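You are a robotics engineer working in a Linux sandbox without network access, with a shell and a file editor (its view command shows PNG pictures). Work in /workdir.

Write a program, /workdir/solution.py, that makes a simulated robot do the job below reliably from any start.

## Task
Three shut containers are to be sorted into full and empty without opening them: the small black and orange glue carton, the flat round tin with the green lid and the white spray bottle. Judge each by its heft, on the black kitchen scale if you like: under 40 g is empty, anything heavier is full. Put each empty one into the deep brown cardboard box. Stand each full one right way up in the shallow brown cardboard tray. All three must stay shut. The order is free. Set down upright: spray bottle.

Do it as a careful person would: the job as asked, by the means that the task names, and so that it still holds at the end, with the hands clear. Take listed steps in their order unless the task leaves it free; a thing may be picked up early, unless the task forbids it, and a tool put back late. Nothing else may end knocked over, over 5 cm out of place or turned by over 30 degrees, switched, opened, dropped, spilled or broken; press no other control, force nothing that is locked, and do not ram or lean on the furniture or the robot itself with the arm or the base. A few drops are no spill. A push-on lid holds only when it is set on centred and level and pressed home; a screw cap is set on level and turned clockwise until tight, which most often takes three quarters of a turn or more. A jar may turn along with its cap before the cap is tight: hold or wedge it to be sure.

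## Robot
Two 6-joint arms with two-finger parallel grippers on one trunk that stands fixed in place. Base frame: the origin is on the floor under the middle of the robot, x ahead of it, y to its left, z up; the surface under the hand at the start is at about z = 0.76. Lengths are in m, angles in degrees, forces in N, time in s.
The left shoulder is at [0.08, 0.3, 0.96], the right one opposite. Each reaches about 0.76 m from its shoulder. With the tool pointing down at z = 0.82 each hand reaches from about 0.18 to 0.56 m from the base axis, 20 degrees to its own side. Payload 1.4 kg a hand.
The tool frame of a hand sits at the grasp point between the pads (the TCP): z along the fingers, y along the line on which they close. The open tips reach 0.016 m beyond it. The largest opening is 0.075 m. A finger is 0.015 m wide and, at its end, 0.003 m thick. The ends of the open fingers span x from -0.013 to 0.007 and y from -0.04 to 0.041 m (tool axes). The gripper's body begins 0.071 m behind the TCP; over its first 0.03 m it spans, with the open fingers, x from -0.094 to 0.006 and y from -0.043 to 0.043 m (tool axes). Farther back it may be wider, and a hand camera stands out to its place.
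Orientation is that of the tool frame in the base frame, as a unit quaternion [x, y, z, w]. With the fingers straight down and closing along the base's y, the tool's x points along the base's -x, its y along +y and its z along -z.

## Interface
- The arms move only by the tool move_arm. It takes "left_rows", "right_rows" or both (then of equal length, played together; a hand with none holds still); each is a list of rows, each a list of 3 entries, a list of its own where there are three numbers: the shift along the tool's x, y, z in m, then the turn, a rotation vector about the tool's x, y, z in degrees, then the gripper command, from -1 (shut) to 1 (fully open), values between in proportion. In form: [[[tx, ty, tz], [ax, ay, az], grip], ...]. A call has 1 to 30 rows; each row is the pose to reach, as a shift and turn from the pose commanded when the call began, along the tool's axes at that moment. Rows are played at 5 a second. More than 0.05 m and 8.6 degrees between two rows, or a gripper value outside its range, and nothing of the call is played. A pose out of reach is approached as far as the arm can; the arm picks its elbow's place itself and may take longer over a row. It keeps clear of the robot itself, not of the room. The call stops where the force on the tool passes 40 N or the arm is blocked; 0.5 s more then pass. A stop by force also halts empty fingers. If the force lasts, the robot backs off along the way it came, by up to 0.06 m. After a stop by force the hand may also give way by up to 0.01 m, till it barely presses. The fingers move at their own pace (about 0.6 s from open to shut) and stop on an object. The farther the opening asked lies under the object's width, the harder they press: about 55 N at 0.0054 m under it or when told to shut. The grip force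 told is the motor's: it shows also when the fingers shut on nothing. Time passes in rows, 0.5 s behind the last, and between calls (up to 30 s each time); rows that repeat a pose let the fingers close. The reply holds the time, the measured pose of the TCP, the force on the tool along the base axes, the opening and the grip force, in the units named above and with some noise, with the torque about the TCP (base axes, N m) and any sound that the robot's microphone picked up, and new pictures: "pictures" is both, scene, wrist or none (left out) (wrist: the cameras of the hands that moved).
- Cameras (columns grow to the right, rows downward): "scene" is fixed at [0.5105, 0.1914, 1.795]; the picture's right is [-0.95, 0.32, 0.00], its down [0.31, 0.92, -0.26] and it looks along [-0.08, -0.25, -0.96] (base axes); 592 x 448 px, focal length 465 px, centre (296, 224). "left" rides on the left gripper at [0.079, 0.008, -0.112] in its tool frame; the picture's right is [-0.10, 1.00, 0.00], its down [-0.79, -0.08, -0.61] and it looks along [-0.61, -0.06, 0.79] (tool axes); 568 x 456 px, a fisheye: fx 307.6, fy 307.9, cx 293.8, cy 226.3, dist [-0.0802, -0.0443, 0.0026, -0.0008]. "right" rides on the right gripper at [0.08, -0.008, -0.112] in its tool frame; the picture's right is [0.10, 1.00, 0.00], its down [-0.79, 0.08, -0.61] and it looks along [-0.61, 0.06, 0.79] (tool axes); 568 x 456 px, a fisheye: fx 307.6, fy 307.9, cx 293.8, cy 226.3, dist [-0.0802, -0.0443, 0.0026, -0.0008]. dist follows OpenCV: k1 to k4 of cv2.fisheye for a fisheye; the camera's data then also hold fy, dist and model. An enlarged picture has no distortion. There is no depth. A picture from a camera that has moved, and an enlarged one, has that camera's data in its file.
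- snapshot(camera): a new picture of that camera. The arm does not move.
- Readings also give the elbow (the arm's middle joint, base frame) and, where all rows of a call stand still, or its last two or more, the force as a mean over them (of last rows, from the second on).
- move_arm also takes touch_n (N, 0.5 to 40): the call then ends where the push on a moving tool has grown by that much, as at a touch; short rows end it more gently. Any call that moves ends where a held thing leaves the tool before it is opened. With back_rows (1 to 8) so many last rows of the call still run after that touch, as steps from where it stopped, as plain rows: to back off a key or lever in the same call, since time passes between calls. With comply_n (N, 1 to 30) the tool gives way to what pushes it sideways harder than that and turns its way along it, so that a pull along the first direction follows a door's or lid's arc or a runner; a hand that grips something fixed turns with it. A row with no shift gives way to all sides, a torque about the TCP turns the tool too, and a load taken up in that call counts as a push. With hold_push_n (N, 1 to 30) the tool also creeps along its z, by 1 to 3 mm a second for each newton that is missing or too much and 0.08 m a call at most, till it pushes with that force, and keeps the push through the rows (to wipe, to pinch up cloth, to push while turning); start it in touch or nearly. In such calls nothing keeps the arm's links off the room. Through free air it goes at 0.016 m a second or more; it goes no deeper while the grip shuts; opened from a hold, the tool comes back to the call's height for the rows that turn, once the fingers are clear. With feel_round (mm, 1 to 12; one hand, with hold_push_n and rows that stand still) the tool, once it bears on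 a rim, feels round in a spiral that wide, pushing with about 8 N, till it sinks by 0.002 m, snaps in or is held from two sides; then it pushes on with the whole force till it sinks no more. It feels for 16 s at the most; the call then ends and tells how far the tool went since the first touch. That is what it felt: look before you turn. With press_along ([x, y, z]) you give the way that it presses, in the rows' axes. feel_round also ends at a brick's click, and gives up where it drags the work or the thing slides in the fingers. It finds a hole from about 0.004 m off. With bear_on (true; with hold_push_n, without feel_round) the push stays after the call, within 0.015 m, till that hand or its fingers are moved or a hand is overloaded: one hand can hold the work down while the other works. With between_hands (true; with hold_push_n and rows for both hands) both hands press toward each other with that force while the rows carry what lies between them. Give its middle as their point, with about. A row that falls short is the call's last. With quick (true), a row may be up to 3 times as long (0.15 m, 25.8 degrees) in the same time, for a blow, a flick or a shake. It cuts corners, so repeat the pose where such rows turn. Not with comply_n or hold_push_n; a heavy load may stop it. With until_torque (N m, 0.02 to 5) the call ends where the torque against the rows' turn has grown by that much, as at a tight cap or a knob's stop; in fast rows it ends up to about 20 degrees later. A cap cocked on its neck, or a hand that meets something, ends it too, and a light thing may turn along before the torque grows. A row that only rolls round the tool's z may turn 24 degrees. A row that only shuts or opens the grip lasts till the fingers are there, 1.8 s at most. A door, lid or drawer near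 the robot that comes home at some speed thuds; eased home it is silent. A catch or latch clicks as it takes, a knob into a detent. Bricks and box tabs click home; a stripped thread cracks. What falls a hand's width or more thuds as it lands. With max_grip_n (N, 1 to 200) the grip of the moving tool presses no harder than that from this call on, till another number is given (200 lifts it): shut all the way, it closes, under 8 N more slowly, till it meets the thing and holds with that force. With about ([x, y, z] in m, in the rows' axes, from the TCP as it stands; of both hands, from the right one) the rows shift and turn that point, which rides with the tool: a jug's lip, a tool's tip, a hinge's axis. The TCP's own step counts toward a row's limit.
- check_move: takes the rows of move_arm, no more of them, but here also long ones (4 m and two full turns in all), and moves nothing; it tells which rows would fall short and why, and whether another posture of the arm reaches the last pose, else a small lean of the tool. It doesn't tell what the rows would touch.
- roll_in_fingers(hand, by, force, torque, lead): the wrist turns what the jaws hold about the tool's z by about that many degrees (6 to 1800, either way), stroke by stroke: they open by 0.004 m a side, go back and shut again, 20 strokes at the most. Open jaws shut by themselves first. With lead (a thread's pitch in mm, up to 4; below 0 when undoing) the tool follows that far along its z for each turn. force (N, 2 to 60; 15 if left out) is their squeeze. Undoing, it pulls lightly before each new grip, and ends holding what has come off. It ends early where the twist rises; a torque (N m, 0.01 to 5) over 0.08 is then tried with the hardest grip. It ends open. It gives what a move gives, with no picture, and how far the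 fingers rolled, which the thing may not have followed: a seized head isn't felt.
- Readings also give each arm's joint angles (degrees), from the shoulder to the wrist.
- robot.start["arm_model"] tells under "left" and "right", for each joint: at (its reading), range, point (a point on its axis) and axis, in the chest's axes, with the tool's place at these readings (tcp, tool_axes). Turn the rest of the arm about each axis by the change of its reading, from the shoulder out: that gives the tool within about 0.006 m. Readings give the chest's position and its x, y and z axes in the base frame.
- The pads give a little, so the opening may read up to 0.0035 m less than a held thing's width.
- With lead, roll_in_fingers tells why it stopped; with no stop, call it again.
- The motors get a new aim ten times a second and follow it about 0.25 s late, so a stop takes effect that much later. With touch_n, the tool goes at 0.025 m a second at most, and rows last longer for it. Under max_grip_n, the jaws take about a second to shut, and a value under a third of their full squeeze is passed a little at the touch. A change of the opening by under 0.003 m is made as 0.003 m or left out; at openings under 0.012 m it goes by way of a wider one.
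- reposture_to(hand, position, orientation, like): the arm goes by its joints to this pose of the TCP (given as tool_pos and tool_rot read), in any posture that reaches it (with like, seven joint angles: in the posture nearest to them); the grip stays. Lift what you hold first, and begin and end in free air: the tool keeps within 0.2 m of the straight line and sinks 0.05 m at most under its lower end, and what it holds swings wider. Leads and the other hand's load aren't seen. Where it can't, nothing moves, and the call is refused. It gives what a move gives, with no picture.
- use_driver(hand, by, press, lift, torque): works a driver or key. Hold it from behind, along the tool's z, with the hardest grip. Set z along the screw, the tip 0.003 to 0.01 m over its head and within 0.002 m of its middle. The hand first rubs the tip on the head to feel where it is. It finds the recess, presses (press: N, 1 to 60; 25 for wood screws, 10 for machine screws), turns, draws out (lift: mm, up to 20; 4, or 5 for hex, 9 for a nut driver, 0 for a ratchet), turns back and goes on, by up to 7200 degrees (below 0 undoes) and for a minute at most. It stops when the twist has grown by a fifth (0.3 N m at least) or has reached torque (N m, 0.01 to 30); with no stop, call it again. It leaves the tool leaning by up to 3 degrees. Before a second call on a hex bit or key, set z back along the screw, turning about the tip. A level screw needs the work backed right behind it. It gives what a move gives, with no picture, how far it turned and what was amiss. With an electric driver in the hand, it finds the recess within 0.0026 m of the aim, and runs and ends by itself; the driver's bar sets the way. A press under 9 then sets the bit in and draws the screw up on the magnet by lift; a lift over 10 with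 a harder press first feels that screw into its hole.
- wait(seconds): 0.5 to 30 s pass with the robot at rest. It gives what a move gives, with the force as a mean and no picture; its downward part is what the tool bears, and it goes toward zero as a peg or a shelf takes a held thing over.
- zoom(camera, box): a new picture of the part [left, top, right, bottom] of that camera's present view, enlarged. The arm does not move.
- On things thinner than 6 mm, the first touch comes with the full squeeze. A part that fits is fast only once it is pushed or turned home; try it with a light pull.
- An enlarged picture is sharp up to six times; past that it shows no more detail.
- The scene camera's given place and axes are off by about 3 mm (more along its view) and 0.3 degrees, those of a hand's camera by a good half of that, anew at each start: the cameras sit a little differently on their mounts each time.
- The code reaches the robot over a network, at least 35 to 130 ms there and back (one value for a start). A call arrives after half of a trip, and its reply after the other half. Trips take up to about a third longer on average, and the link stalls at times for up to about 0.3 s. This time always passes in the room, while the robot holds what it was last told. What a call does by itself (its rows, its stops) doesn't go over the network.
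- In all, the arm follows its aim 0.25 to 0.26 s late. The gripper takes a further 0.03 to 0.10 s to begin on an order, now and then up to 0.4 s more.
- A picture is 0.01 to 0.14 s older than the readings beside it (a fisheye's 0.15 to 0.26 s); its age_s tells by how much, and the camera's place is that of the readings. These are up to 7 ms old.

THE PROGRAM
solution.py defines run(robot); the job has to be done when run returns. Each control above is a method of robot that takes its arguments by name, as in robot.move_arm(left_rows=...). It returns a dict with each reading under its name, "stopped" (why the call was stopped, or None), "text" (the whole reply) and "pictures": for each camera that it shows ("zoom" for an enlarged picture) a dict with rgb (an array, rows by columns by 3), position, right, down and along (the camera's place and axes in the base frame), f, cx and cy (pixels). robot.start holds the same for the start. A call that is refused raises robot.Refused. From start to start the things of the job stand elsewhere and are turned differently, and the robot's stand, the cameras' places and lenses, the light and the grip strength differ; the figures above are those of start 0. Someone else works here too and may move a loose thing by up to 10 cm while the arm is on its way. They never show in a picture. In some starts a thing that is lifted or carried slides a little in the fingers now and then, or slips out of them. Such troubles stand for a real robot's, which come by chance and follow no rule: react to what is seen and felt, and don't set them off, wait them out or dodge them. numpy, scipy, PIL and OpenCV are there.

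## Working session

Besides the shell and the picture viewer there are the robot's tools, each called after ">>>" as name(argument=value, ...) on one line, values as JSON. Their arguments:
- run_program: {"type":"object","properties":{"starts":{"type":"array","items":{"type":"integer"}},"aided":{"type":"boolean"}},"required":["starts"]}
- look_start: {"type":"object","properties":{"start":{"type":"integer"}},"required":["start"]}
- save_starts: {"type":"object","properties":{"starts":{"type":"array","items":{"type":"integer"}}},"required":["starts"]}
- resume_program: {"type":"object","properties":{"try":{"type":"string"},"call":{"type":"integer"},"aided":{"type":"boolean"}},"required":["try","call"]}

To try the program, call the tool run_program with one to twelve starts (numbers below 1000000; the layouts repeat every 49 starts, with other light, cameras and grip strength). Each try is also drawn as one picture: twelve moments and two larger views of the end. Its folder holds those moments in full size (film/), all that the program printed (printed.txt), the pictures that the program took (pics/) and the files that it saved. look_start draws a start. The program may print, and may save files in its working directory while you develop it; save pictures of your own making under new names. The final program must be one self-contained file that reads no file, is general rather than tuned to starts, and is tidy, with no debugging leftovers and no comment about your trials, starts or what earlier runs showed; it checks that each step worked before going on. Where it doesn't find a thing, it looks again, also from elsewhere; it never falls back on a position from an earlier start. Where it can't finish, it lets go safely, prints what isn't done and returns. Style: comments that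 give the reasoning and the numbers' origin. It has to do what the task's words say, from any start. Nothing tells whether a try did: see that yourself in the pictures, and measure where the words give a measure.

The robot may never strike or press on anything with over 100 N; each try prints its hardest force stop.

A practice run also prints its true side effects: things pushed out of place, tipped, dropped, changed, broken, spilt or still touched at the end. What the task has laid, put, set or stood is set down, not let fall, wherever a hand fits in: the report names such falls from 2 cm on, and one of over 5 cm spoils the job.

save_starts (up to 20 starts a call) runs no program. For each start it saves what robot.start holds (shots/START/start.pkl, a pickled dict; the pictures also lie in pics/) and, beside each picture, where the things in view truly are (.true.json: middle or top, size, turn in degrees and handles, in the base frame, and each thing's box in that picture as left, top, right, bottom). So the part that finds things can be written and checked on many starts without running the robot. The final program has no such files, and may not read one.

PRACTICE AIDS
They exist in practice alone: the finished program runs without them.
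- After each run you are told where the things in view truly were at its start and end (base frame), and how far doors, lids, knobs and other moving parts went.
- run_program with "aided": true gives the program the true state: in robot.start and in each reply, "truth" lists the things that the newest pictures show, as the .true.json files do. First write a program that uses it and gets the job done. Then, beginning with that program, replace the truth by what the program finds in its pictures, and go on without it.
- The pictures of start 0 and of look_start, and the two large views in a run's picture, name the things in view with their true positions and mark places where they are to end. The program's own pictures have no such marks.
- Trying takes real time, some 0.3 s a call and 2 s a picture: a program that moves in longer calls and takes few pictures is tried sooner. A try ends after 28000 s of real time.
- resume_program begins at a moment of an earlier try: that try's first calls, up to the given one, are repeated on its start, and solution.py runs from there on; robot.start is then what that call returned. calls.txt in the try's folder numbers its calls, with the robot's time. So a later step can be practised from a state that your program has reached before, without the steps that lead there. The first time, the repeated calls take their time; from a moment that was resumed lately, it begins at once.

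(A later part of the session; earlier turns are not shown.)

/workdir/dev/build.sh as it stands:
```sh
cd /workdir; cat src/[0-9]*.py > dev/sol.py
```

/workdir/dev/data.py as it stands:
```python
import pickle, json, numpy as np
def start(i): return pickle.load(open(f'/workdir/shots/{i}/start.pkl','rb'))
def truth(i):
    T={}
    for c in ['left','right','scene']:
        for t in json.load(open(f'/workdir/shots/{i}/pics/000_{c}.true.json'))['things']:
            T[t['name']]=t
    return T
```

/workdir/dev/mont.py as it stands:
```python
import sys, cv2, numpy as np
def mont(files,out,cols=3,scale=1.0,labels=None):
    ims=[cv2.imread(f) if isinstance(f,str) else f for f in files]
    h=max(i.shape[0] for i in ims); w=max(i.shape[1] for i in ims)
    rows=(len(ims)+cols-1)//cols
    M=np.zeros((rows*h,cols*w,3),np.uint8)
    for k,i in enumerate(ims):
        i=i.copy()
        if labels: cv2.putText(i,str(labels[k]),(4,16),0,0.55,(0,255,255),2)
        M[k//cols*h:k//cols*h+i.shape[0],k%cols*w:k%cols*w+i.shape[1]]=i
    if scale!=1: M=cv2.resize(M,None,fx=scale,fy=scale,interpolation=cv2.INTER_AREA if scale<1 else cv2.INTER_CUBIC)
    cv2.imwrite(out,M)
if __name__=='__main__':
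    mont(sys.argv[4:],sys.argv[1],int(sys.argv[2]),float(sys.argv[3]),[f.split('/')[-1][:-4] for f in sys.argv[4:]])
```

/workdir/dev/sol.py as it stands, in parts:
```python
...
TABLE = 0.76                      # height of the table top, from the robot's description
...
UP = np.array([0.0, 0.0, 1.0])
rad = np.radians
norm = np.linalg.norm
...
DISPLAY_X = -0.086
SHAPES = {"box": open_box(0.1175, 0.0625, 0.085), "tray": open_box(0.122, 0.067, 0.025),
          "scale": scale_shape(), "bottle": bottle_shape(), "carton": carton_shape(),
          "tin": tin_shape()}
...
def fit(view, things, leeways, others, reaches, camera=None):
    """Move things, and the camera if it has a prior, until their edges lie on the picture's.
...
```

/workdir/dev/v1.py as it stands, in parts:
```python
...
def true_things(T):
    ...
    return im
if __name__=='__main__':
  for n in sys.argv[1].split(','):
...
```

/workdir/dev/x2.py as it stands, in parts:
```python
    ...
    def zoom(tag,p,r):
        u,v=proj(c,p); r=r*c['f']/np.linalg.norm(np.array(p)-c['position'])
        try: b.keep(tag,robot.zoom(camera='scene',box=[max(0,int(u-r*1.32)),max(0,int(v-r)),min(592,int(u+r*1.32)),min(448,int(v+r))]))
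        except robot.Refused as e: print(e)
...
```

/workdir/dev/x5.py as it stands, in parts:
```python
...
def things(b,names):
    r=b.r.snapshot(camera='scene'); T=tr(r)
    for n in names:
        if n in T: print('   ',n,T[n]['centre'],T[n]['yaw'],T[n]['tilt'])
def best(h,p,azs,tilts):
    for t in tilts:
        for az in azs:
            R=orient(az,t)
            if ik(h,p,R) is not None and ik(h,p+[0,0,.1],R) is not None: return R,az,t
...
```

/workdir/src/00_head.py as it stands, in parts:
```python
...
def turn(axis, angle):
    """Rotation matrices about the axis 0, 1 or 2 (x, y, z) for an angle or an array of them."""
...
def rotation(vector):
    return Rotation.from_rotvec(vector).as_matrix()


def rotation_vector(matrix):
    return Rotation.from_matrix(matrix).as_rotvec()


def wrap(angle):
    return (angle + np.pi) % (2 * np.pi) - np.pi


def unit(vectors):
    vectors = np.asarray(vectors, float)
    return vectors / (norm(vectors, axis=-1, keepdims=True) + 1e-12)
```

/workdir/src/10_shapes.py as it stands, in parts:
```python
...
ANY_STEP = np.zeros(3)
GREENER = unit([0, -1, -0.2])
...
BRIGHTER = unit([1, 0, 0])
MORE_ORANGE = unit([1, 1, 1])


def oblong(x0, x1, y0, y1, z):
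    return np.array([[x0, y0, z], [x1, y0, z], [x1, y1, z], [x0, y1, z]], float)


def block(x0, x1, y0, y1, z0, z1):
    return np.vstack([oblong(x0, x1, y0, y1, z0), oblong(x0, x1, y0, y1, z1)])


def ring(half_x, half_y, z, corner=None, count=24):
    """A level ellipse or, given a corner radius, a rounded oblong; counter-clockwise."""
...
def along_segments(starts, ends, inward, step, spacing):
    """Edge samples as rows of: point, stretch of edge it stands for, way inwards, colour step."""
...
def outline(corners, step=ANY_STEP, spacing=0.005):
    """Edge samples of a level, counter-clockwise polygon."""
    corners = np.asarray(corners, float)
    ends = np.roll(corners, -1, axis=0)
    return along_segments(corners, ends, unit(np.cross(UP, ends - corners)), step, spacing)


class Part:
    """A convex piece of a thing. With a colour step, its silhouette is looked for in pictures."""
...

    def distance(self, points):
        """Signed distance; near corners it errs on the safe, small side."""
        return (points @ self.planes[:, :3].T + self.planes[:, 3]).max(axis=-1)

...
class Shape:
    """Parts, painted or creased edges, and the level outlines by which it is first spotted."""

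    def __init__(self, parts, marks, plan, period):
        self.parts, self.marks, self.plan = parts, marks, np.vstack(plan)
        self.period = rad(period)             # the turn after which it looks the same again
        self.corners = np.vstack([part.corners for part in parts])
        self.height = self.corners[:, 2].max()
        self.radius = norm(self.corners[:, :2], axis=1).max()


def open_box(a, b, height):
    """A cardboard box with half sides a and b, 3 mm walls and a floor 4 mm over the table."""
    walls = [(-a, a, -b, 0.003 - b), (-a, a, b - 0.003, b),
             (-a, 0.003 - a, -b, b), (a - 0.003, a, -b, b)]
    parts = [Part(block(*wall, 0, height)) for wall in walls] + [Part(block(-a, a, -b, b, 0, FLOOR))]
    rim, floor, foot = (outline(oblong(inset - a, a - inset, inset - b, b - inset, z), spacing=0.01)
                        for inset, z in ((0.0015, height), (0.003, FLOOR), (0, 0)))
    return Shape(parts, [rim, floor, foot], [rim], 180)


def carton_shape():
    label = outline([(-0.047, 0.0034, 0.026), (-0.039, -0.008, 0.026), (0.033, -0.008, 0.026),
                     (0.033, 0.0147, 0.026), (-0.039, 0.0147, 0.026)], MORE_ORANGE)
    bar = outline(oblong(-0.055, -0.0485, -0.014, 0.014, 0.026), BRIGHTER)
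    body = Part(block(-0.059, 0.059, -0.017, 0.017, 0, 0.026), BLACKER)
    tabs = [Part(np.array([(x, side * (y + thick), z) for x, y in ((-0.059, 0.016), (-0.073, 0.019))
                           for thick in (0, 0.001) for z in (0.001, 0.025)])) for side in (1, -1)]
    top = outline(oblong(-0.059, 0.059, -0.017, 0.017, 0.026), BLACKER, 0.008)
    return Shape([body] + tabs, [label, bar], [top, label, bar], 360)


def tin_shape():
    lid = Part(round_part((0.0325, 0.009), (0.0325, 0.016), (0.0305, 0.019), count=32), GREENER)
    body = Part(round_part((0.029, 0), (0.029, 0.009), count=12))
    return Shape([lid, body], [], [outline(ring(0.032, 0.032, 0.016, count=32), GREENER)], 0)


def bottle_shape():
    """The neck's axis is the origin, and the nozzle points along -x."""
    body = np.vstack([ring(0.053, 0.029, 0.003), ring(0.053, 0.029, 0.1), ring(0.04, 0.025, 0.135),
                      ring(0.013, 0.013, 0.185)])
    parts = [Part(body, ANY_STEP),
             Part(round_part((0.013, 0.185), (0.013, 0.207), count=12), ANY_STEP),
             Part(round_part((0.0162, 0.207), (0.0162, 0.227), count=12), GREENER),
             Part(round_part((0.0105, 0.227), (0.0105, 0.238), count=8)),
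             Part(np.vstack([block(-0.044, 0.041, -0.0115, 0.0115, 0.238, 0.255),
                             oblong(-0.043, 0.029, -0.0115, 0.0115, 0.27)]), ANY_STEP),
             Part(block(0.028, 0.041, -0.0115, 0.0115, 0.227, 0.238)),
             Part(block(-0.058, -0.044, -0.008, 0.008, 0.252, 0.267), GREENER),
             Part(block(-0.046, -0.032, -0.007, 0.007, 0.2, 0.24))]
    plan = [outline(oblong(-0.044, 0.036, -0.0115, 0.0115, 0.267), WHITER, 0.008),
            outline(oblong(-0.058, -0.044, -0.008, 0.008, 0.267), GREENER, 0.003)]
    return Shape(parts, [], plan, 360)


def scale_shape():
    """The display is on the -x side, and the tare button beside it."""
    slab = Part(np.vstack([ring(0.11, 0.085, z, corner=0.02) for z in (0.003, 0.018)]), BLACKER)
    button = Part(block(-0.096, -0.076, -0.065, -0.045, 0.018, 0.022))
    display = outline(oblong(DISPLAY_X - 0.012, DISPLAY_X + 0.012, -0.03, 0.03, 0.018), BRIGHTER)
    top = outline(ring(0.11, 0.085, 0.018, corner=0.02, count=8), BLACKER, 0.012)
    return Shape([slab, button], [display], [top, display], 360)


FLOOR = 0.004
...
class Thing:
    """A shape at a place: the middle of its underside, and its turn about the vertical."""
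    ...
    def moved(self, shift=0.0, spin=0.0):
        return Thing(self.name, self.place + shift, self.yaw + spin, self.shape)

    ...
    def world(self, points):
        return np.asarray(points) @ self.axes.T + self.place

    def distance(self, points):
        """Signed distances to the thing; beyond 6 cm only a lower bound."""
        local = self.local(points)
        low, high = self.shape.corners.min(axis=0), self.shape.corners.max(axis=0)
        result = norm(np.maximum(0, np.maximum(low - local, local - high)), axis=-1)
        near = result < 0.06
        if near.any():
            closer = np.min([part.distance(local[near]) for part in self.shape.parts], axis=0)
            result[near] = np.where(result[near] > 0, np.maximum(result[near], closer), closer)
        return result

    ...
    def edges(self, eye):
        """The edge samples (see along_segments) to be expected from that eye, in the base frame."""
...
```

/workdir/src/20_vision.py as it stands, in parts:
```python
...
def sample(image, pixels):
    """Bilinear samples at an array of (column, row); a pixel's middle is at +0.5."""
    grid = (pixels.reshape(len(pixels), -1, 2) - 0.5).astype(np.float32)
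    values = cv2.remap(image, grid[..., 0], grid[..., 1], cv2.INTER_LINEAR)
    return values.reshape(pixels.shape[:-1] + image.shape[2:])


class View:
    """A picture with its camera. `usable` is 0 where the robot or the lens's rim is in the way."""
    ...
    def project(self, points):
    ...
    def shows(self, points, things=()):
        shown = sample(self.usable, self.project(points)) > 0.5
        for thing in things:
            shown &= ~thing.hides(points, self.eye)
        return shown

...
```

>>> run_program(starts=[6], aided=true)

```text
start 6: the program ran to its end; ended at 47 s after 62 calls; force stops 0; side effects: none; picture: runs/013_start6/film.png
truly, at the start (base frame, m): glue box middle [0.364, -0.051, 0.773], turned -29.0 degrees; packing box middle [0.459, -0.215, 0.802], turned -22.0 degrees; needle tin middle [0.5, -0.05, 0.768], turned 90.0 degrees; carton lid top [0.384, 0.254, 0.764], turned -98.0 degrees; spray bottle middle [0.576, 0.067, 0.895], turned -13.0 degrees; box lid middle [0.384, 0.254, 0.772], turned -98.0 degrees; kitchen scale middle [0.43, -0.47, 0.769], turned -90.0 degrees; mixing cup middle [0.6, 0.3, 0.781], turned 90.0 degrees; slotted base middle [0.62, -0.31, 0.763], turned 94.0 degrees; kitchen scale tare button middle [0.344, -0.525, 0.779], slid to -0.0 (shut 0.0, open 0.002); spray bottle trigger middle [0.54, 0.075, 0.985], turned to -0.0 degrees (shut 0.0, open 20.0); tin lid middle [0.5, -0.05, 0.774], turned 90.0 degrees; glue cap middle [0.67, 0.356, 0.771], turned -144.0 degrees; glue box flap middle [0.32, -0.027, 0.777], turned to 90.0 degrees (shut 90.0, open 0.0); napkin holder middle [0.665, 0.175, 0.797], turned 88.0 degrees; glue tube middle [0.707, 0.375, 0.766], turned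 -144.0 degrees
truly, at the end (base frame, m): glue box middle [0.364, -0.051, 0.773], turned -29.0 degrees; packing box middle [0.459, -0.215, 0.802], turned -22.0 degrees; needle tin middle [0.5, -0.05, 0.768], turned 90.0 degrees; carton lid top [0.384, 0.254, 0.764], turned -98.0 degrees; spray bottle middle [0.576, 0.067, 0.895], turned -13.0 degrees; kitchen scale middle [0.43, -0.47, 0.769], turned -90.0 degrees; box lid middle [0.384, 0.254, 0.772], turned -98.0 degrees; kitchen scale tare button middle [0.344, -0.525, 0.779], slid to -0.0 (shut 0.0, open 0.002); mixing cup middle [0.6, 0.3, 0.781], turned 90.0 degrees; spray bottle trigger middle [0.54, 0.075, 0.985], turned to -0.0 degrees (shut 0.0, open 20.0); engraved panel middle [0.658, -0.473, 0.761], turned 96.0 degrees; glue cap middle [0.67, 0.356, 0.771], turned -144.0 degrees; slotted base middle [0.62, -0.31, 0.763], turned 94.0 degrees; napkin holder middle [0.665, 0.175, 0.797], turned 88.0 degrees; plain panel middle [0.648, -0.597, 0.761], turned 85.0 degrees; glue tube middle [0.707, 0.375, 0.766], turned -144.0 degrees
truly, parts that move: kitchen scale tare button slides from 0 (shut) to 2 (open) mm: -0 at the start, -0 to -0 on the way, -0 at the end; spray bottle trigger turns from 0 (shut) to 20 (open) degrees: -0 at the start, -0 to -0 on the way, -0 at the end; glue box flap turns from 90 (shut) to 0 (open) degrees: 90 at the start, 90 to 90 on the way, 90 at the end
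```

```bash
cd /workdir; P=$(ls -d runs/*_start6 | tail -1)/pics; python3 dev/mont.py dev/m.png 10 0.28 $P/*zoom.png; echo $P
```

```text
runs/013_start6/pics
```

View /workdir/dev/m.png

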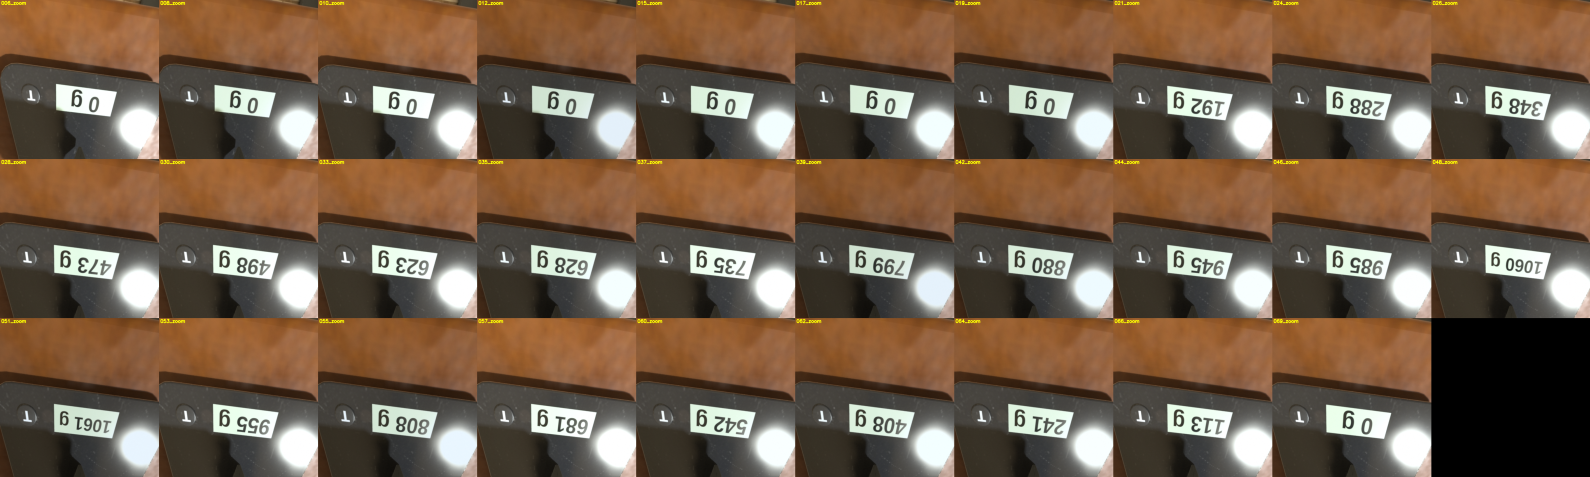

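```bash
cd /workdir; cat > src/25_display.py <<'E'
# The display's characters, traced from enlarged pictures: 10 rows of 7 cells, ink from 0 to 9.
GLYPHS = {
}


def glyphs_shown(view, scale):
    """The characters on the display from left to right, each as ink in 10 rows of 7 cells."""
    cell = 0.0002
    down, right = np.mgrid[-0.0114:0.0114:cell, -0.0294:0.0294:cell]
    spots = np.stack([DISPLAY_X - down, -right, np.full(down.shape, 0.018)], axis=-1)
    if not view.shows(scale.world(spots[::20, ::20].reshape(-1, 3))).all():
        return []
    grey = sample(view.rgb.mean(axis=-1).astype(np.float32), view.project(scale.world(spots)))
    paper = cv2.morphologyEx(grey, cv2.MORPH_CLOSE, np.ones((25, 25)))    # wider than any stroke
    ink = 1 - grey / (paper + 1)
    ink = np.clip(ink / max(np.percentile(ink, 97), 0.1), 0, 1)
    _, _, boxes, _ = cv2.connectedComponentsWithStats((ink > 0.5).astype(np.uint8))
    # Real characters keep off the frame and cover more than 6 square mm.
    return [cv2.resize(ink[y:y + h, x:x + w], (7, 10), interpolation=cv2.INTER_AREA)
            for x, y, w, h, area in sorted(map(tuple, boxes[1:]))
            if area * cell ** 2 > 6e-6 and x > 0 and x + w < ink.shape[1]]


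def read_display(view, scale):
    """Grams on the display, or None unless it clearly shows digits and a g."""
    text = ""
    for glyph in glyphs_shown(view, scale):
        likeness, character = max(
            (np.corrcoef(glyph.ravel(), [int(c) for c in cells.replace(" ", "")])[0, 1], character)
            for character, cells in GLYPHS.items())
        text += character if likeness > 0.85 else "?"
    return int(text[:-1]) if text.endswith("g") and text[:-1].isdigit() else None


E
sh dev/build.sh; cat > dev/v4.py <<'E'
from v1 import *
import glob,json,sol
from mont import mont
def load(f):
    p=json.load(open(f[:-4]+'.json')); p['rgb']=cv2.imread(f)[...,::-1].copy(); return p
if __name__=='__main__':
  F=sorted(glob.glob('/workdir/runs/013_start6/pics/*zoom.png'))
  lab=[0]*7+[192,288,348,473,498,623,628,735,799,880,945,985,1060,1061,955,808,681,542,408,241,113,0]
  G={}; VS=[]
  for f,l in zip(F,lab):
    v=View(load(f)); sc=Thing('scale',[.43,-.47,.76],0); sc.shape=Shape([SHAPES['scale'].parts[1]],SHAPES['scale'].marks,[SHAPES['scale'].plan],360)
    m=(v.rgb.min(-1)>170).astype(np.uint8); m[:,430:]=0; n,L,st,ce=cv2.connectedComponentsWithStats(m); c=ce[1+st[1:,4].argmax()]
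    d=v.axes@np.r_[(c-v.centre)/v.focal,1]; P=v.eye+d*(.778-v.eye[2])/d[2]; sc=sc.moved(np.r_[(P-sc.world([DISPLAY_X,0,.018]))[:2],0])
    sc=fit(v,[sc],[.01],[],[16,12,8,6,4,3,2],(P,np.diag([.06]*3+[.005]*3)**2,np.zeros(6)))[0][0]
    g=glyphs_shown(v,sc); s=str(l)+'g'; VS.append((v,sc))
    if len(g)!=len(s): print('miss',l,len(g)); continue
    for c,x in zip(s,g): G.setdefault(c,[]).append(x)
  txt=''
  for c in sorted(G):
    m=np.round(np.mean(G[c],0)*9).astype(int); sol.GLYPHS[c]=' '.join(''.join(map(str,r)) for r in m); txt+=f'    "{c}": "{sol.GLYPHS[c]}",\n'
  for c in sorted(G):
    R=np.array([[np.corrcoef(x.ravel(),np.mean(G[k],0).ravel())[0,1] for k in sorted(G)] for x in G[c]]); i=sorted(G).index(c)
    print(c,len(G[c]),R[:,i].min().round(2),np.delete(R,i,1).max().round(2),end='; ')
  print([read_display(*a) for a in VS])
  s=open('/workdir/src/25_display.py').read(); a=s.index('GLYPHS = {\n')+11; b=s.index('}\n',a); open('/workdir/src/25_display.py','w').write(s[:a]+txt+s[b:]); print(txt)
E
python3 dev/v4.py
```

```text
0 14 0.99 0.74; 1 8 0.99 0.34; 2 6 1.0 0.54; 3 5 0.99 0.75; 4 7 1.0 0.15; 5 6 0.99 0.75; 6 5 0.99 0.76; 7 3 1.0 0.47; 8 12 0.99 0.76; 9 7 0.99 0.74; g 29 1.0 0.75; [0, 0, 0, 0, 0, 0, 0, 192, 288, 348, 473, 498, 623, 628, 735, 799, 880, 945, 985, 1060, 1061, 955, 808, 681, 542, 408, 241, 113, 0]
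    "0": "0477740 3763683 6710286 7710177 7700178 7700178 7710177 6720286 3764682 0377730",
    "1": "0267400 4667400 4237400 0037400 0037400 0037400 0037400 0037400 2357633 6777777",
    "2": "1477751 4753685 4510187 0000386 0002772 0037730 0376200 3761000 6754444 6777777",
    "3": "0478751 4863685 3510286 0000384 0037840 0025773 0000187 5610188 5864686 1477751",
    "4": "0003760 0016760 0055660 0262660 0540660 3610660 6533773 5666776 0000660 0000660",
    "5": "3778884 4843331 5820000 5835530 5877884 3310287 0000078 4500187 5864784 1577740",
    "6": "0266651 2663574 4620121 6612310 6666773 6631376 6610067 5610177 3753575 0367741",
    "7": "5666676 3333476 0000472 0002750 0005610 0037400 0056100 0265000 0374000 0463000",
    "8": "1578751 5842585 6710286 4731484 0587850 3753584 7710187 7710188 5742586 1577751",
    "9": "1467740 4753673 6610176 6600177 5720377 2676677 0132177 2310275 4754772 1567620",
    "g": "1688467 5952598 8810188 8800078 8810188 6941498 2898588 0121088 4851496 1688861",
```

```bash
cd /workdir/src; cat > 30_arm.py <<'E'
# ---------------------------------------------------------------------------------------------
# The arms. A "pose" is (x, y, z, heading, tilt) of the TCP: the fingers close along a level
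# line and point down, leaning by the tilt towards the heading. A carried thing stays upright
# as long as the tilt stays the same.
# ---------------------------------------------------------------------------------------------

SIDES = {"left": 1, "right": -1}
# Link sizes, read off robot.start["arm_model"]. Of its seven joint angles the third never moves.
MOVING_JOINTS = [0, 1, 3, 4, 5, 6]
UPPER_ARM, FOREARM, WRIST_LINK = 0.264, np.array([0.245, 0, 0.06]), 0.074
WRIST_TO_TCP = np.array([0.044, 0, 0.1663])
# The joints' ranges, less room for the allowances below and for keeping off stretched postures.
JOINT_LOW, JOINT_HIGH = rad([-100, -60, 23, -76, 15, -113]), rad([100, 110, 168, 85, 165, 113])
# Measured by holding a load and by approaching one pose from both sides.
STIFFNESS = np.array([80, 80, 80, 10, 10, 10.0])                   # N m per radian
STICTION = rad([0.2, 0.65, 0.5, 0.5, 0.35, 0.3])
PARKED = rad([-55, -20, 60, 70, 90, 0])       # swung outwards and up, out of the scene camera's way
WIDE_OPEN = 0.075
# How wrong the readings may be (standard deviations): joint offsets, the tool's turn and shift,
# the base's shift, and last a turn and a shift that hold only near the present posture.
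ERROR_SIZES = np.r_[rad([1, 1, 1, 2, 2, 2]), rad([2] * 3), [0.008] * 3, [0.01] * 3,
                    rad([0.4] * 3), [0.002] * 3]


class Trouble(Exception):
    """A step did not go as planned; the job goes on from a fresh look."""


def arm_base(side):
    return np.array([0.06, 0.3 * side, 0.96])


def forward(side, joints):
    """TCP, tool axes, and points along the arm (shoulder, elbow, forearm's end, wrist, its motor)."""
    q = np.moveaxis(joints, -1, 0)
    plane = turn(2, -side * q[0])
    shoulder = arm_base(side) + 0.02 * plane[..., 0]
    elbow = shoulder + UPPER_ARM * (plane @ turn(1, q[1]))[..., 2]
    forearm = plane @ turn(1, q[1] + q[2] - np.pi / 2)
    knuckle, link = elbow + forearm @ FOREARM, forearm @ turn(1, q[3])
    wrist = knuckle + WRIST_LINK * link[..., 0]
    axes = link @ turn(2, side * (q[4] - np.pi / 2)) @ turn(0, -side * q[5]) @ turn(1, np.pi / 2)
    points = np.stack([shoulder, elbow, knuckle, wrist, wrist + 0.045 * link[..., 2]], axis=-2)
    return wrist + axes @ WRIST_TO_TCP, axes, points


def inverse(side, tcp, axes):
    """Joint angles for TCP places and tool axes, elbow up; NaN where the arm is too short."""
    wrist = tcp - axes @ WRIST_TO_TCP - arm_base(side)
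    swing = np.arctan2(wrist[..., 1], wrist[..., 0])
    local = turn(2, -swing) @ axes
    yaw = np.arcsin(local[..., 1, 2].clip(-1, 1))
    pitch = np.arctan2(-local[..., 2, 2], local[..., 0, 2])
    rest = turn(2, -yaw) @ turn(1, -pitch) @ local
    out = np.hypot(wrist[..., 0], wrist[..., 1]) - 0.02 - WRIST_LINK * np.cos(pitch)
    up = wrist[..., 2] + WRIST_LINK * np.sin(pitch)
    fore = norm(FOREARM)
    cosine = (out ** 2 + up ** 2 - UPPER_ARM ** 2 - fore ** 2) / (2 * UPPER_ARM * fore)
    bend = np.arccos(np.where(abs(cosine) <= 1, cosine, np.nan))
    shoulder = np.arctan2(out, up) - np.arctan2(fore * np.sin(bend), UPPER_ARM + fore * np.cos(bend))
    elbow = bend + np.arctan2(FOREARM[2], FOREARM[0])
    return np.stack([-side * swing, shoulder, elbow, pitch - shoulder - elbow + np.pi / 2,
                     np.pi / 2 + side * yaw, -side * np.arctan2(rest[..., 2, 1], rest[..., 1, 1])], axis=-1)


def pose_axes(poses):
    return turn(2, poses[..., 3]) @ turn(1, np.pi - poses[..., 4])


def raised(poses, by):
    return poses + np.multiply.outer(by, [0, 0, 1, 0, 0])


def finger_outline(gap):
    """Corners of both fingers in the tool frame: three-cornered plates that thicken to the root."""
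    levels = [(0.016, -0.013, 0.003), (0, -0.027, 0.008), (-0.025, -0.05, 0.015), (-0.05, -0.095, 0.028)]
    return [np.array([(x, side * (gap / 2 + y), z) for z, back, thick in levels
                      for x in (0.007, back) for y in (0, thick)]) for side in (1, -1)]


def hand_balls(gap):
    """The hand as balls (x, y, z, radius) in the tool frame, sized from pictures of it."""
    balls = []
    for z, back, thick in [(0.0145, -0.013, 0.003), (0.007, -0.021, 0.006), (-0.002, -0.029, 0.009),
                           (-0.013, -0.039, 0.012), (-0.026, -0.051, 0.016), (-0.042, -0.08, 0.026)]:
        r = thick / 2
        for x in np.linspace(0.007 - r, back + r, 2 + int((0.007 - back) / (0.005 + thick))):
            balls += [(x, side * (gap / 2 + r), z, r) for side in (1, -1)]
    balls += [(x, y, -0.066, 0.012) for x in np.linspace(-0.084, -0.004, 6)
              for y in np.linspace(-0.036, 0.036, 5)]                                   # racks
    balls += [(x, y, -0.093, 0.022) for x in (-0.074, -0.044, -0.014) for y in (-0.022, 0, 0.022)]
    balls += [(-0.044, 0, z, 0.035) for z in (-0.12, -0.145)]                           # wrist
    balls += [(x, 0, -0.125, 0.012) for x in (0.01, 0.03, 0.05)] + [(0.085, 0, -0.12, 0.026)]  # camera
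    return np.array(balls)


class Arm:
    """One arm: its readings, what is known of their errors, and moves that allow for soft joints."""

    def __init__(self, robot, name):
        self.robot, self.name, self.side = robot, name, SIDES[name]
        self.errors, self.doubt = np.zeros(21), np.diag(ERROR_SIZES ** 2)
        self.looked_from = None        # joints at the last look with the hand's camera
        self.grasp = None              # how it holds a thing, if it does
        self.load = 0.0                # the weight that the commands allow for
        self.grip = 1.0
        self.note(robot.start)
        self.command, self.command_known = self.joints, False

    def note(self, reply):
        self.joints = rad(np.array(reply[self.name + "_joint angles"])[MOVING_JOINTS])
        self.tcp = np.array(reply[self.name + "_tool_pos"])
        self.axes = Rotation.from_quat(reply[self.name + "_tool_rot"]).as_matrix()
        self.gap = reply[self.name + "_finger_gap"]
        exact = inverse(self.side, self.tcp, self.axes)     # the pose is read finer than the angles
        if np.all(abs(exact - self.joints) < rad(0.3)):
            self.joints = exact

    def truly(self, joints, errors=None):
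        """Where the TCP, the tool's axes and the arm really are at these readings."""
        e = self.errors if errors is None else errors
        tcp, axes, points = forward(self.side, joints + e[:6])
        shift = e[12:15] + e[18:]
        return tcp + axes @ e[9:12] + shift, axes @ rotation(e[6:9] + e[15:18]), points + shift

    def joints_for(self, poses, slack=0.0):
        """The readings at which the hand really is in these poses; NaN where it can't be."""
        e = self.errors
        axes = pose_axes(poses) @ rotation(e[6:9] + e[15:18]).T
        joints = inverse(self.side, poses[..., :3] - e[12:15] - e[18:] - axes @ e[9:12], axes) - e[:6]
        within = np.all((joints > JOINT_LOW - slack) & (joints < JOINT_HIGH + slack), axis=-1, keepdims=True)
        return np.where(within, joints, np.nan)

    def pose(self):
        tcp, axes, _ = self.truly(self.joints)
        heading = np.arctan2(-axes[0, 1], axes[1, 1])
        return np.r_[tcp, heading, np.arctan2(axes[:, 2] @ turn(2, heading)[:, 0], -axes[2, 2])]

    def expect(self):
        """Before a look: how the errors act on the hand's pose here, and that pose's covariance."""
        if self.looked_from is not None:
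            # The local errors fade over some 30 degrees of joint travel.
            kept = np.exp(-norm(self.joints - self.looked_from) / rad(30))
            fade = np.r_[np.ones(15), np.full(6, kept)]
            self.errors = self.errors * fade
            self.doubt = self.doubt * np.outer(fade, fade) + np.diag((1 - fade ** 2) * ERROR_SIZES ** 2)
        self.looked_from = self.joints
        tcp, axes, _ = self.truly(self.joints)
        nudged = [self.truly(self.joints, self.errors + nudge) for nudge in np.eye(21) * 1e-5]
        effect = np.array([np.r_[rotation_vector(a @ axes.T), p - tcp] for p, a, _ in nudged]).T / 1e-5
        return effect, effect @ self.doubt @ effect.T

    def learn(self, effect, before, change, after):
        """Kalman update: a look has moved the hand's pose by `change` and shrunk its covariance."""
        gain = self.doubt @ effect.T @ np.linalg.inv(before)
        self.errors = self.errors + gain @ change
        self.doubt = self.doubt - gain @ (before - after) @ gain.T

    def sag(self, joints):
        """How far each joint gives under one newton hanging from the TCP."""
        height = forward(self.side, joints)[0][..., 2]
        lever = np.stack([forward(self.side, joints + nudge)[0][..., 2] - height
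                          for nudge in np.eye(6) * 1e-5], axis=-1) / 1e-5
        return -lever / STIFFNESS

    def play(self, commands, stride, **options):
        """Command a path in joint space at `stride` metres a row, starting and ending softly."""
        commands = np.vstack([self.command, commands])
        tcp, axes, _ = forward(self.side, commands)
        turned = norm(rotation_vector(axes[1:] @ np.swapaxes(axes[:-1], 1, 2)), axis=1)
        # 3.3 radians to the metre keep a 4 cm stride under the limit of 8.6 degrees a row.
        way = np.r_[0, np.cumsum(np.maximum(norm(np.diff(tcp, axis=0), axis=1), turned / 3.3) + 1e-9)]
        count = int(way[-1] / stride) + 3
        pace = np.minimum(1, np.minimum(np.arange(1, count + 1), np.arange(count, 0, -1)) / 2.9)
        marks = np.r_[np.cumsum(pace) / pace.sum() * way[-1], way[-1]]
        stations = np.stack([np.interp(marks, way, angles) for angles in commands.T], axis=1)
        for part in np.array_split(stations, -(-len(stations) // 30)):
            origin, frame, _ = forward(self.side, self.command)
            tcp, axes, _ = forward(self.side, part)
            rows = [[shift.tolist(), np.degrees(spin).tolist(), self.grip]
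                    for shift, spin in zip((tcp - origin) @ frame, rotation_vector(frame.T @ axes))]
            reply = self.robot.move_arm(**{self.name + "_rows": rows}, **options)
            self.note(reply)
            self.command = part[-1]
            if reply["stopped"]:
                # The robot has changed its command; it now lies about where the hand is.
                self.command, self.command_known = self.joints - self.load * self.sag(self.joints), False
                raise Trouble(reply["stopped"])

    def follow(self, path, stride, trim=0.0):
        """Follow a joint path, leading each joint by its stiction and by its sag under the load."""
        path = np.atleast_2d(path)
        if np.isnan(path).any():
            raise Trouble(f"the {self.name} arm can't reach along its way")
        lean, leans = np.zeros(6), []
        for move in np.diff(np.vstack([self.joints, path]), axis=0):
            lean = np.clip(lean + move / rad(0.2), -1, 1)
            leans.append(lean)
        self.play(path + STICTION * leans - self.load * self.sag(path) + trim, stride)

    def way_to(self, start, end):
        """Poses on the straight line; the heading turns by way of the arm's own direction."""
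        ends = np.array([start, end])
        share = np.linspace(0, 1, 2 + int(max(norm(end[:3] - start[:3]) / 0.012,
                                              abs(wrap(end[3] - start[3])) / 0.1)))
        poses = start + np.outer(share, end - start)
        bearing = np.arctan2(*(poses[:, :2] - arm_base(self.side)[:2]).T[::-1])
        poses[:, 3] = bearing + np.interp(share, [0, 1], wrap(ends[:, 3] - bearing[[0, -1]]))
        return poses

    def go(self, pose, stride, within=None, tries=3):
        """Go straight to a pose and, if asked, correct until the TCP is that near. Returns the miss."""
        path = self.joints_for(self.way_to(self.pose(), pose)[1:], slack=rad(3))
        self.follow(path, stride)
        trim = 0.0
        for _ in range(tries if within else 0):
            if norm(self.pose()[:3] - pose[:3]) < within:
                break
            trim = trim + 0.5 * (path[-1] - self.joints)
            self.follow(path[-1], stride, trim)
        return self.pose()[:3] - pose[:3]

    def open(self, gap):
        self.grip = float(np.clip(2 * gap / WIDE_OPEN - 1, -1, 1))
        self.note(self.robot.move_arm(**{self.name + "_rows": [[[0, 0, 0], [0, 0, 0], self.grip]] * 2}))

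    def shut(self, force):
        self.grip = -1.0
        self.note(self.robot.move_arm(**{self.name + "_rows": [[[0, 0, 0], [0, 0, 0], -1]] * 4},
                                      max_grip_n=force))

    def anchor(self, joints):
        """Give an absolute command, so that the relative rows after it count from a known pose."""
        tcp, axes, _ = forward(self.side, joints)
        self.note(self.robot.reposture_to(hand=self.name, position=tcp.tolist(),
                                          orientation=Rotation.from_matrix(axes).as_quat().tolist(),
                                          like=np.insert(np.degrees(joints), 2, 0).tolist()))
        self.command, self.command_known = joints, True


E
cat > 40_plan.py <<'E'
# ---------------------------------------------------------------------------------------------
# Planning
# ---------------------------------------------------------------------------------------------

FIXTURES = ("box", "tray", "scale")
CONTAINERS = ("carton", "tin", "bottle")
# The carton is light card and gets little; the full bottle hangs on friction alone and gets all.
GRIP_FORCE = {"carton": 8, "tin": 22, "bottle": 70}
CLUTTER_HEIGHT = 0.08              # other things on the table (card holders, cups) are lower
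CHEST = Thing("chest", [0, 0, 0], 0, Shape([Part(block(-0.08, 0.15, -0.385, 0.385, 0.8, 0.9)),
                                            Part(block(-0.03, 0.09, -0.05, 0.05, 0.9, 1.8))],
                                           [], [np.zeros((1, 4, 3))], 0))


class Grasp:
    """A way to take a thing: the pose, the way there, the openings, and how the thing then hangs."""

    def __init__(self, thing, spot, tips, heading, tilt, width, gap, cost, square=True, deeper=0.0):
        """The fingertips reach down to `tips` over the thing's foot, either side of `spot` in it.

        `square`: the pads close on flat sides, which turns the thing into line with them.
        """
        axes = pose_axes(np.array([0, 0, 0, heading, tilt]))
        pad = axes @ [-0.003, 0, 0.009] - deeper * turn(2, heading)[:, 0]
        lowest = (finger_outline(0)[0][:4] @ axes[2]).min()
        tcp = thing.world([*spot, tips]) - [pad[0], pad[1], lowest]
        self.pose = np.r_[tcp, heading, tilt]
        # Flat things are taken from straight above, a tall one along the fingers.
        self.back = np.r_[-0.09 * axes[:, 2] if tips > 0.1 else 0.06 * UP, 0, 0]
        self.width, self.gap, self.cost, self.square = width, gap, cost, square
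        self.release = min(gap, width + (0.035 if tips > 0.1 else 0.012))
        yaw = thing.yaw - heading
        aligned = np.pi * round(yaw / np.pi) if square else yaw
        offset = turn(2, -heading) @ (thing.world([*spot, 0]) - tcp) - turn(2, aligned) @ [*spot, 0]
        self.held = Thing(thing.name, offset, aligned, thing.shape)
        self.taken = thing

    def following(self, thing):
        """The same grasp's pose and way back, for the thing at a slightly different place."""
        spin = wrap(thing.yaw - self.taken.yaw)
        tcp = thing.world(self.taken.local(self.pose[:3]))
        return np.r_[tcp, self.pose[3] + spin, self.pose[4]], np.r_[turn(2, spin) @ self.back[:3], 0, 0]

    def thing_at(self, pose):
        return Thing(self.held.name, pose[:3] + turn(2, pose[3]) @ self.held.place,
                     pose[3] + self.held.yaw, self.held.shape)

    def pose_for(self, places, headings):
        """The poses that put the held thing at these places."""
        return np.c_[places - turn(2, headings) @ self.held.place, headings,
                     np.full(len(headings), self.pose[4])]

    def held_points(self):
        """Points all over the held thing, in the tool frame."""
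        return self.held.world(self.held.shape.skin) @ turn(1, np.pi - self.pose[4])


def grasps_for(thing, side):
    """Ways to take a thing, with a cost that prefers a forgiving grasp and an easy posture."""
    bearing = np.arctan2(*(thing.place - arm_base(side))[1::-1])
    around = bearing + rad(np.arange(-100, 101, 10))
    if thing.name == "carton":
        # High up and across its width: that leaves the hand's wide part above the deep box's rim.
        for flip, tilt, gap in itertools.product((0, np.pi), range(-30, 51, 10), (WIDE_OPEN, 0.052)):
            yield Grasp(thing, (-0.002, 0), 0.009, thing.yaw + flip, rad(tilt), 0.034, gap,
                        abs(tilt) / 50 + (gap < WIDE_OPEN))
    elif thing.name == "tin":
        # The lid is wider than the body, so the pads must come down over its skirt.
        for heading, tilt in itertools.product(around, (10, 20, 30, 38, 45)):
            yield Grasp(thing, (0, 0), 0.003, heading, rad(tilt), 0.066, WIDE_OPEN,
                        abs(heading - bearing) + abs(tilt - 25) / 50, square=False)
    else:
        # By the head's flat sides, over the neck and well behind the trigger: it then hangs plumb.
        for flip, skew, tilt, deeper in itertools.product((0, np.pi), (0, -10, 10, -20, 20),
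                                                          (35, 48, 60, 75, 88), (0.008, 0)):
            yield Grasp(thing, (0, 0), 0.234, thing.yaw + flip + rad(skew), rad(tilt), 0.024, WIDE_OPEN,
                        abs(skew) / 12 + abs(tilt - 60) / 50 + 0.3 * (not deeper), deeper=deeper)
        # Where the arm can't line up with the head, the round collar can be taken from the side.
        for heading, gap, deeper in itertools.product(around, (0.07, 0.056, 0.046), (0.004, 0)):
            yield Grasp(thing, (0, 0), 0.187, heading, rad(88), 0.0324, gap, 4 - 10 * gap,
                        square=False, deeper=deeper)


def inside_by(hull, points):
    """How far points lie inside a convex outline on the table."""
    return -(points[..., :2] @ hull[:, :2].T + hull[:, 2]).max(axis=-1)


class Planner:
    """Collision-free moves among the known things."""

    def __init__(self, things):
        self.things = things
        self.footprints, self.resting = [], []
        self.care = 1.0                # scales the margins; lowered when nothing else is possible
        self.random = np.random.default_rng(0)

    def chart(self):
        """Only the ground between the job's things is known to be table, and free of clutter."""
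        for thing in self.things.values():
            self.footprints += list(thing.world(thing.shape.corners)[:, :2])
            # A box may overhang the table's edge, but its middle can't.
            self.resting += list(thing.place[:2] + ring(0.025, 0.025, 0, count=8)[:, :2])
        free, table = ConvexHull(self.footprints + [(0, 0.7), (0, -0.7)]), ConvexHull(self.resting)
        self.footprints, self.resting = list(free.points[free.vertices]), list(table.points[table.vertices])
        self.free, self.table = free.equations, table.equations

    def under(self, place):
        """The fixture that a thing at this place stands in or on, or None."""
        for name in FIXTURES:
            fixture = self.things.get(name)
            if fixture and np.all(abs(fixture.local(place)[:2]) < fixture.shape.corners.max(axis=0)[:2]):
                return fixture
        return None

    def level(self, place):
        fixture = self.under(place)
        return TABLE + (fixture.shape.parts[0].corners[:, 2].max() if fixture else 0)

    def clearance(self, arm, joints, gap, grasp=None, ground=None, ignore=None):
        """For each row of joints, how far the arm and what it holds keep from everything.

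        `ground` is the place at which the hand works: there the fingertips and the held thing
        may come down to the surface.
        """
        balls = hand_balls(gap)
        low = balls[:, 2] > 0
        slack = np.full(len(balls), 0.07)       # the things are sure to have a hand's room about them
        if grasp:
            held = grasp.held_points()
            balls = np.vstack([balls, np.c_[held, np.zeros(len(held))]])
            low, slack = np.r_[low, np.ones(len(held), bool)], np.r_[slack, np.full(len(held), 0.025)]
            ignore = grasp.held.name
        shape = joints.shape[:-1]
        joints = joints.reshape(-1, 6)
        result = np.full(len(joints), -1.0)
        valid = ~np.isnan(joints).any(axis=1)
        tcp, axes, links = arm.truly(joints[valid])
        forearm = links[:, 1:2] + (links[:, 2:3] - links[:, 1:2]) * np.linspace(0.4, 1, 5)[:, None]
        points = np.concatenate([tcp[:, None] + balls[:, :3] @ np.swapaxes(axes, 1, 2),
                                 forearm, links[:, 3:]], axis=1)
        radius = np.r_[balls[:, 3], np.full(7, 0.045)]
        low, slack = np.r_[low, np.zeros(7, bool)], np.r_[slack, np.full(7, 0.07)]
        support = None if ground is None else self.under(ground)
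        room = points[..., 2] - (TABLE if ground is None else self.level(ground) - 0.1 * low)
        room = np.minimum(room, np.maximum(points[..., 2] - TABLE - CLUTTER_HEIGHT,
                                           inside_by(self.free, points) + slack))
        for thing in [CHEST, *self.things.values()]:
            if thing.name != ignore:
                # The bottle tips at under a newton, so it gets a wider berth.
                berth = 0.01 * self.care * (thing.name == "bottle")
                room = np.minimum(room, thing.distance(points, bare=thing is support) - berth)
        result[valid] = (room - radius).min(axis=1)
        return result.reshape(shape)

    def route(self, arm, goal, margin=0.02):
        """A joint path for the empty hand: straight, or by way of a raised posture."""
        def leg(a, b):
            return np.linspace(a, b, 2 + int(abs(b - a).max() / rad(2)))

        def clear(path):
            # Near its ends the path need only be as free as the ends themselves.
            room = self.clearance(arm, path, arm.gap)
            tcp = forward(arm.side, path)[0]
            need = np.minimum(*(room[k] - 0.003 + 0.2 * norm(tcp - tcp[k], axis=1) for k in (0, -1)))
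            return np.all(room >= np.minimum(margin * self.care, need))

        start = arm.joints
        high_start, high_goal = (np.r_[q[0], PARKED[1:3], q[3:]] for q in (start, goal))
        options = [[], [(start + goal + high_start + high_goal) / 4], [high_goal], [high_start],
                   [high_start, high_goal]]
        for _ in range(60):
            share = self.random.random(2)
            near = [q + s * (high - q) + self.random.normal(0, 0.25, 6)
                    for q, high, s in zip((start, goal), (high_start, high_goal), share)]
            options.append(list(np.clip(near, JOINT_LOW, JOINT_HIGH)))
        for vias in options:
            stops = [start, *vias, goal]
            path = np.vstack([leg(a, b) for a, b in zip(stops, stops[1:])])
            if clear(path):
                return path
        return None

    def vantage(self, arm, target, distance, headings=(0, 20, -20, 45, -45), margin=0.03):
        """A path to where the hand's camera sees the target from that far, beyond the fingertips."""
        bearing = np.arctan2(*(target - arm_base(arm.side))[1::-1])
        for heading, tilt in itertools.product(headings, (5, 15, 25, 35, 45)):
            pose = np.r_[0, 0, 0, bearing + rad(heading), rad(tilt)]
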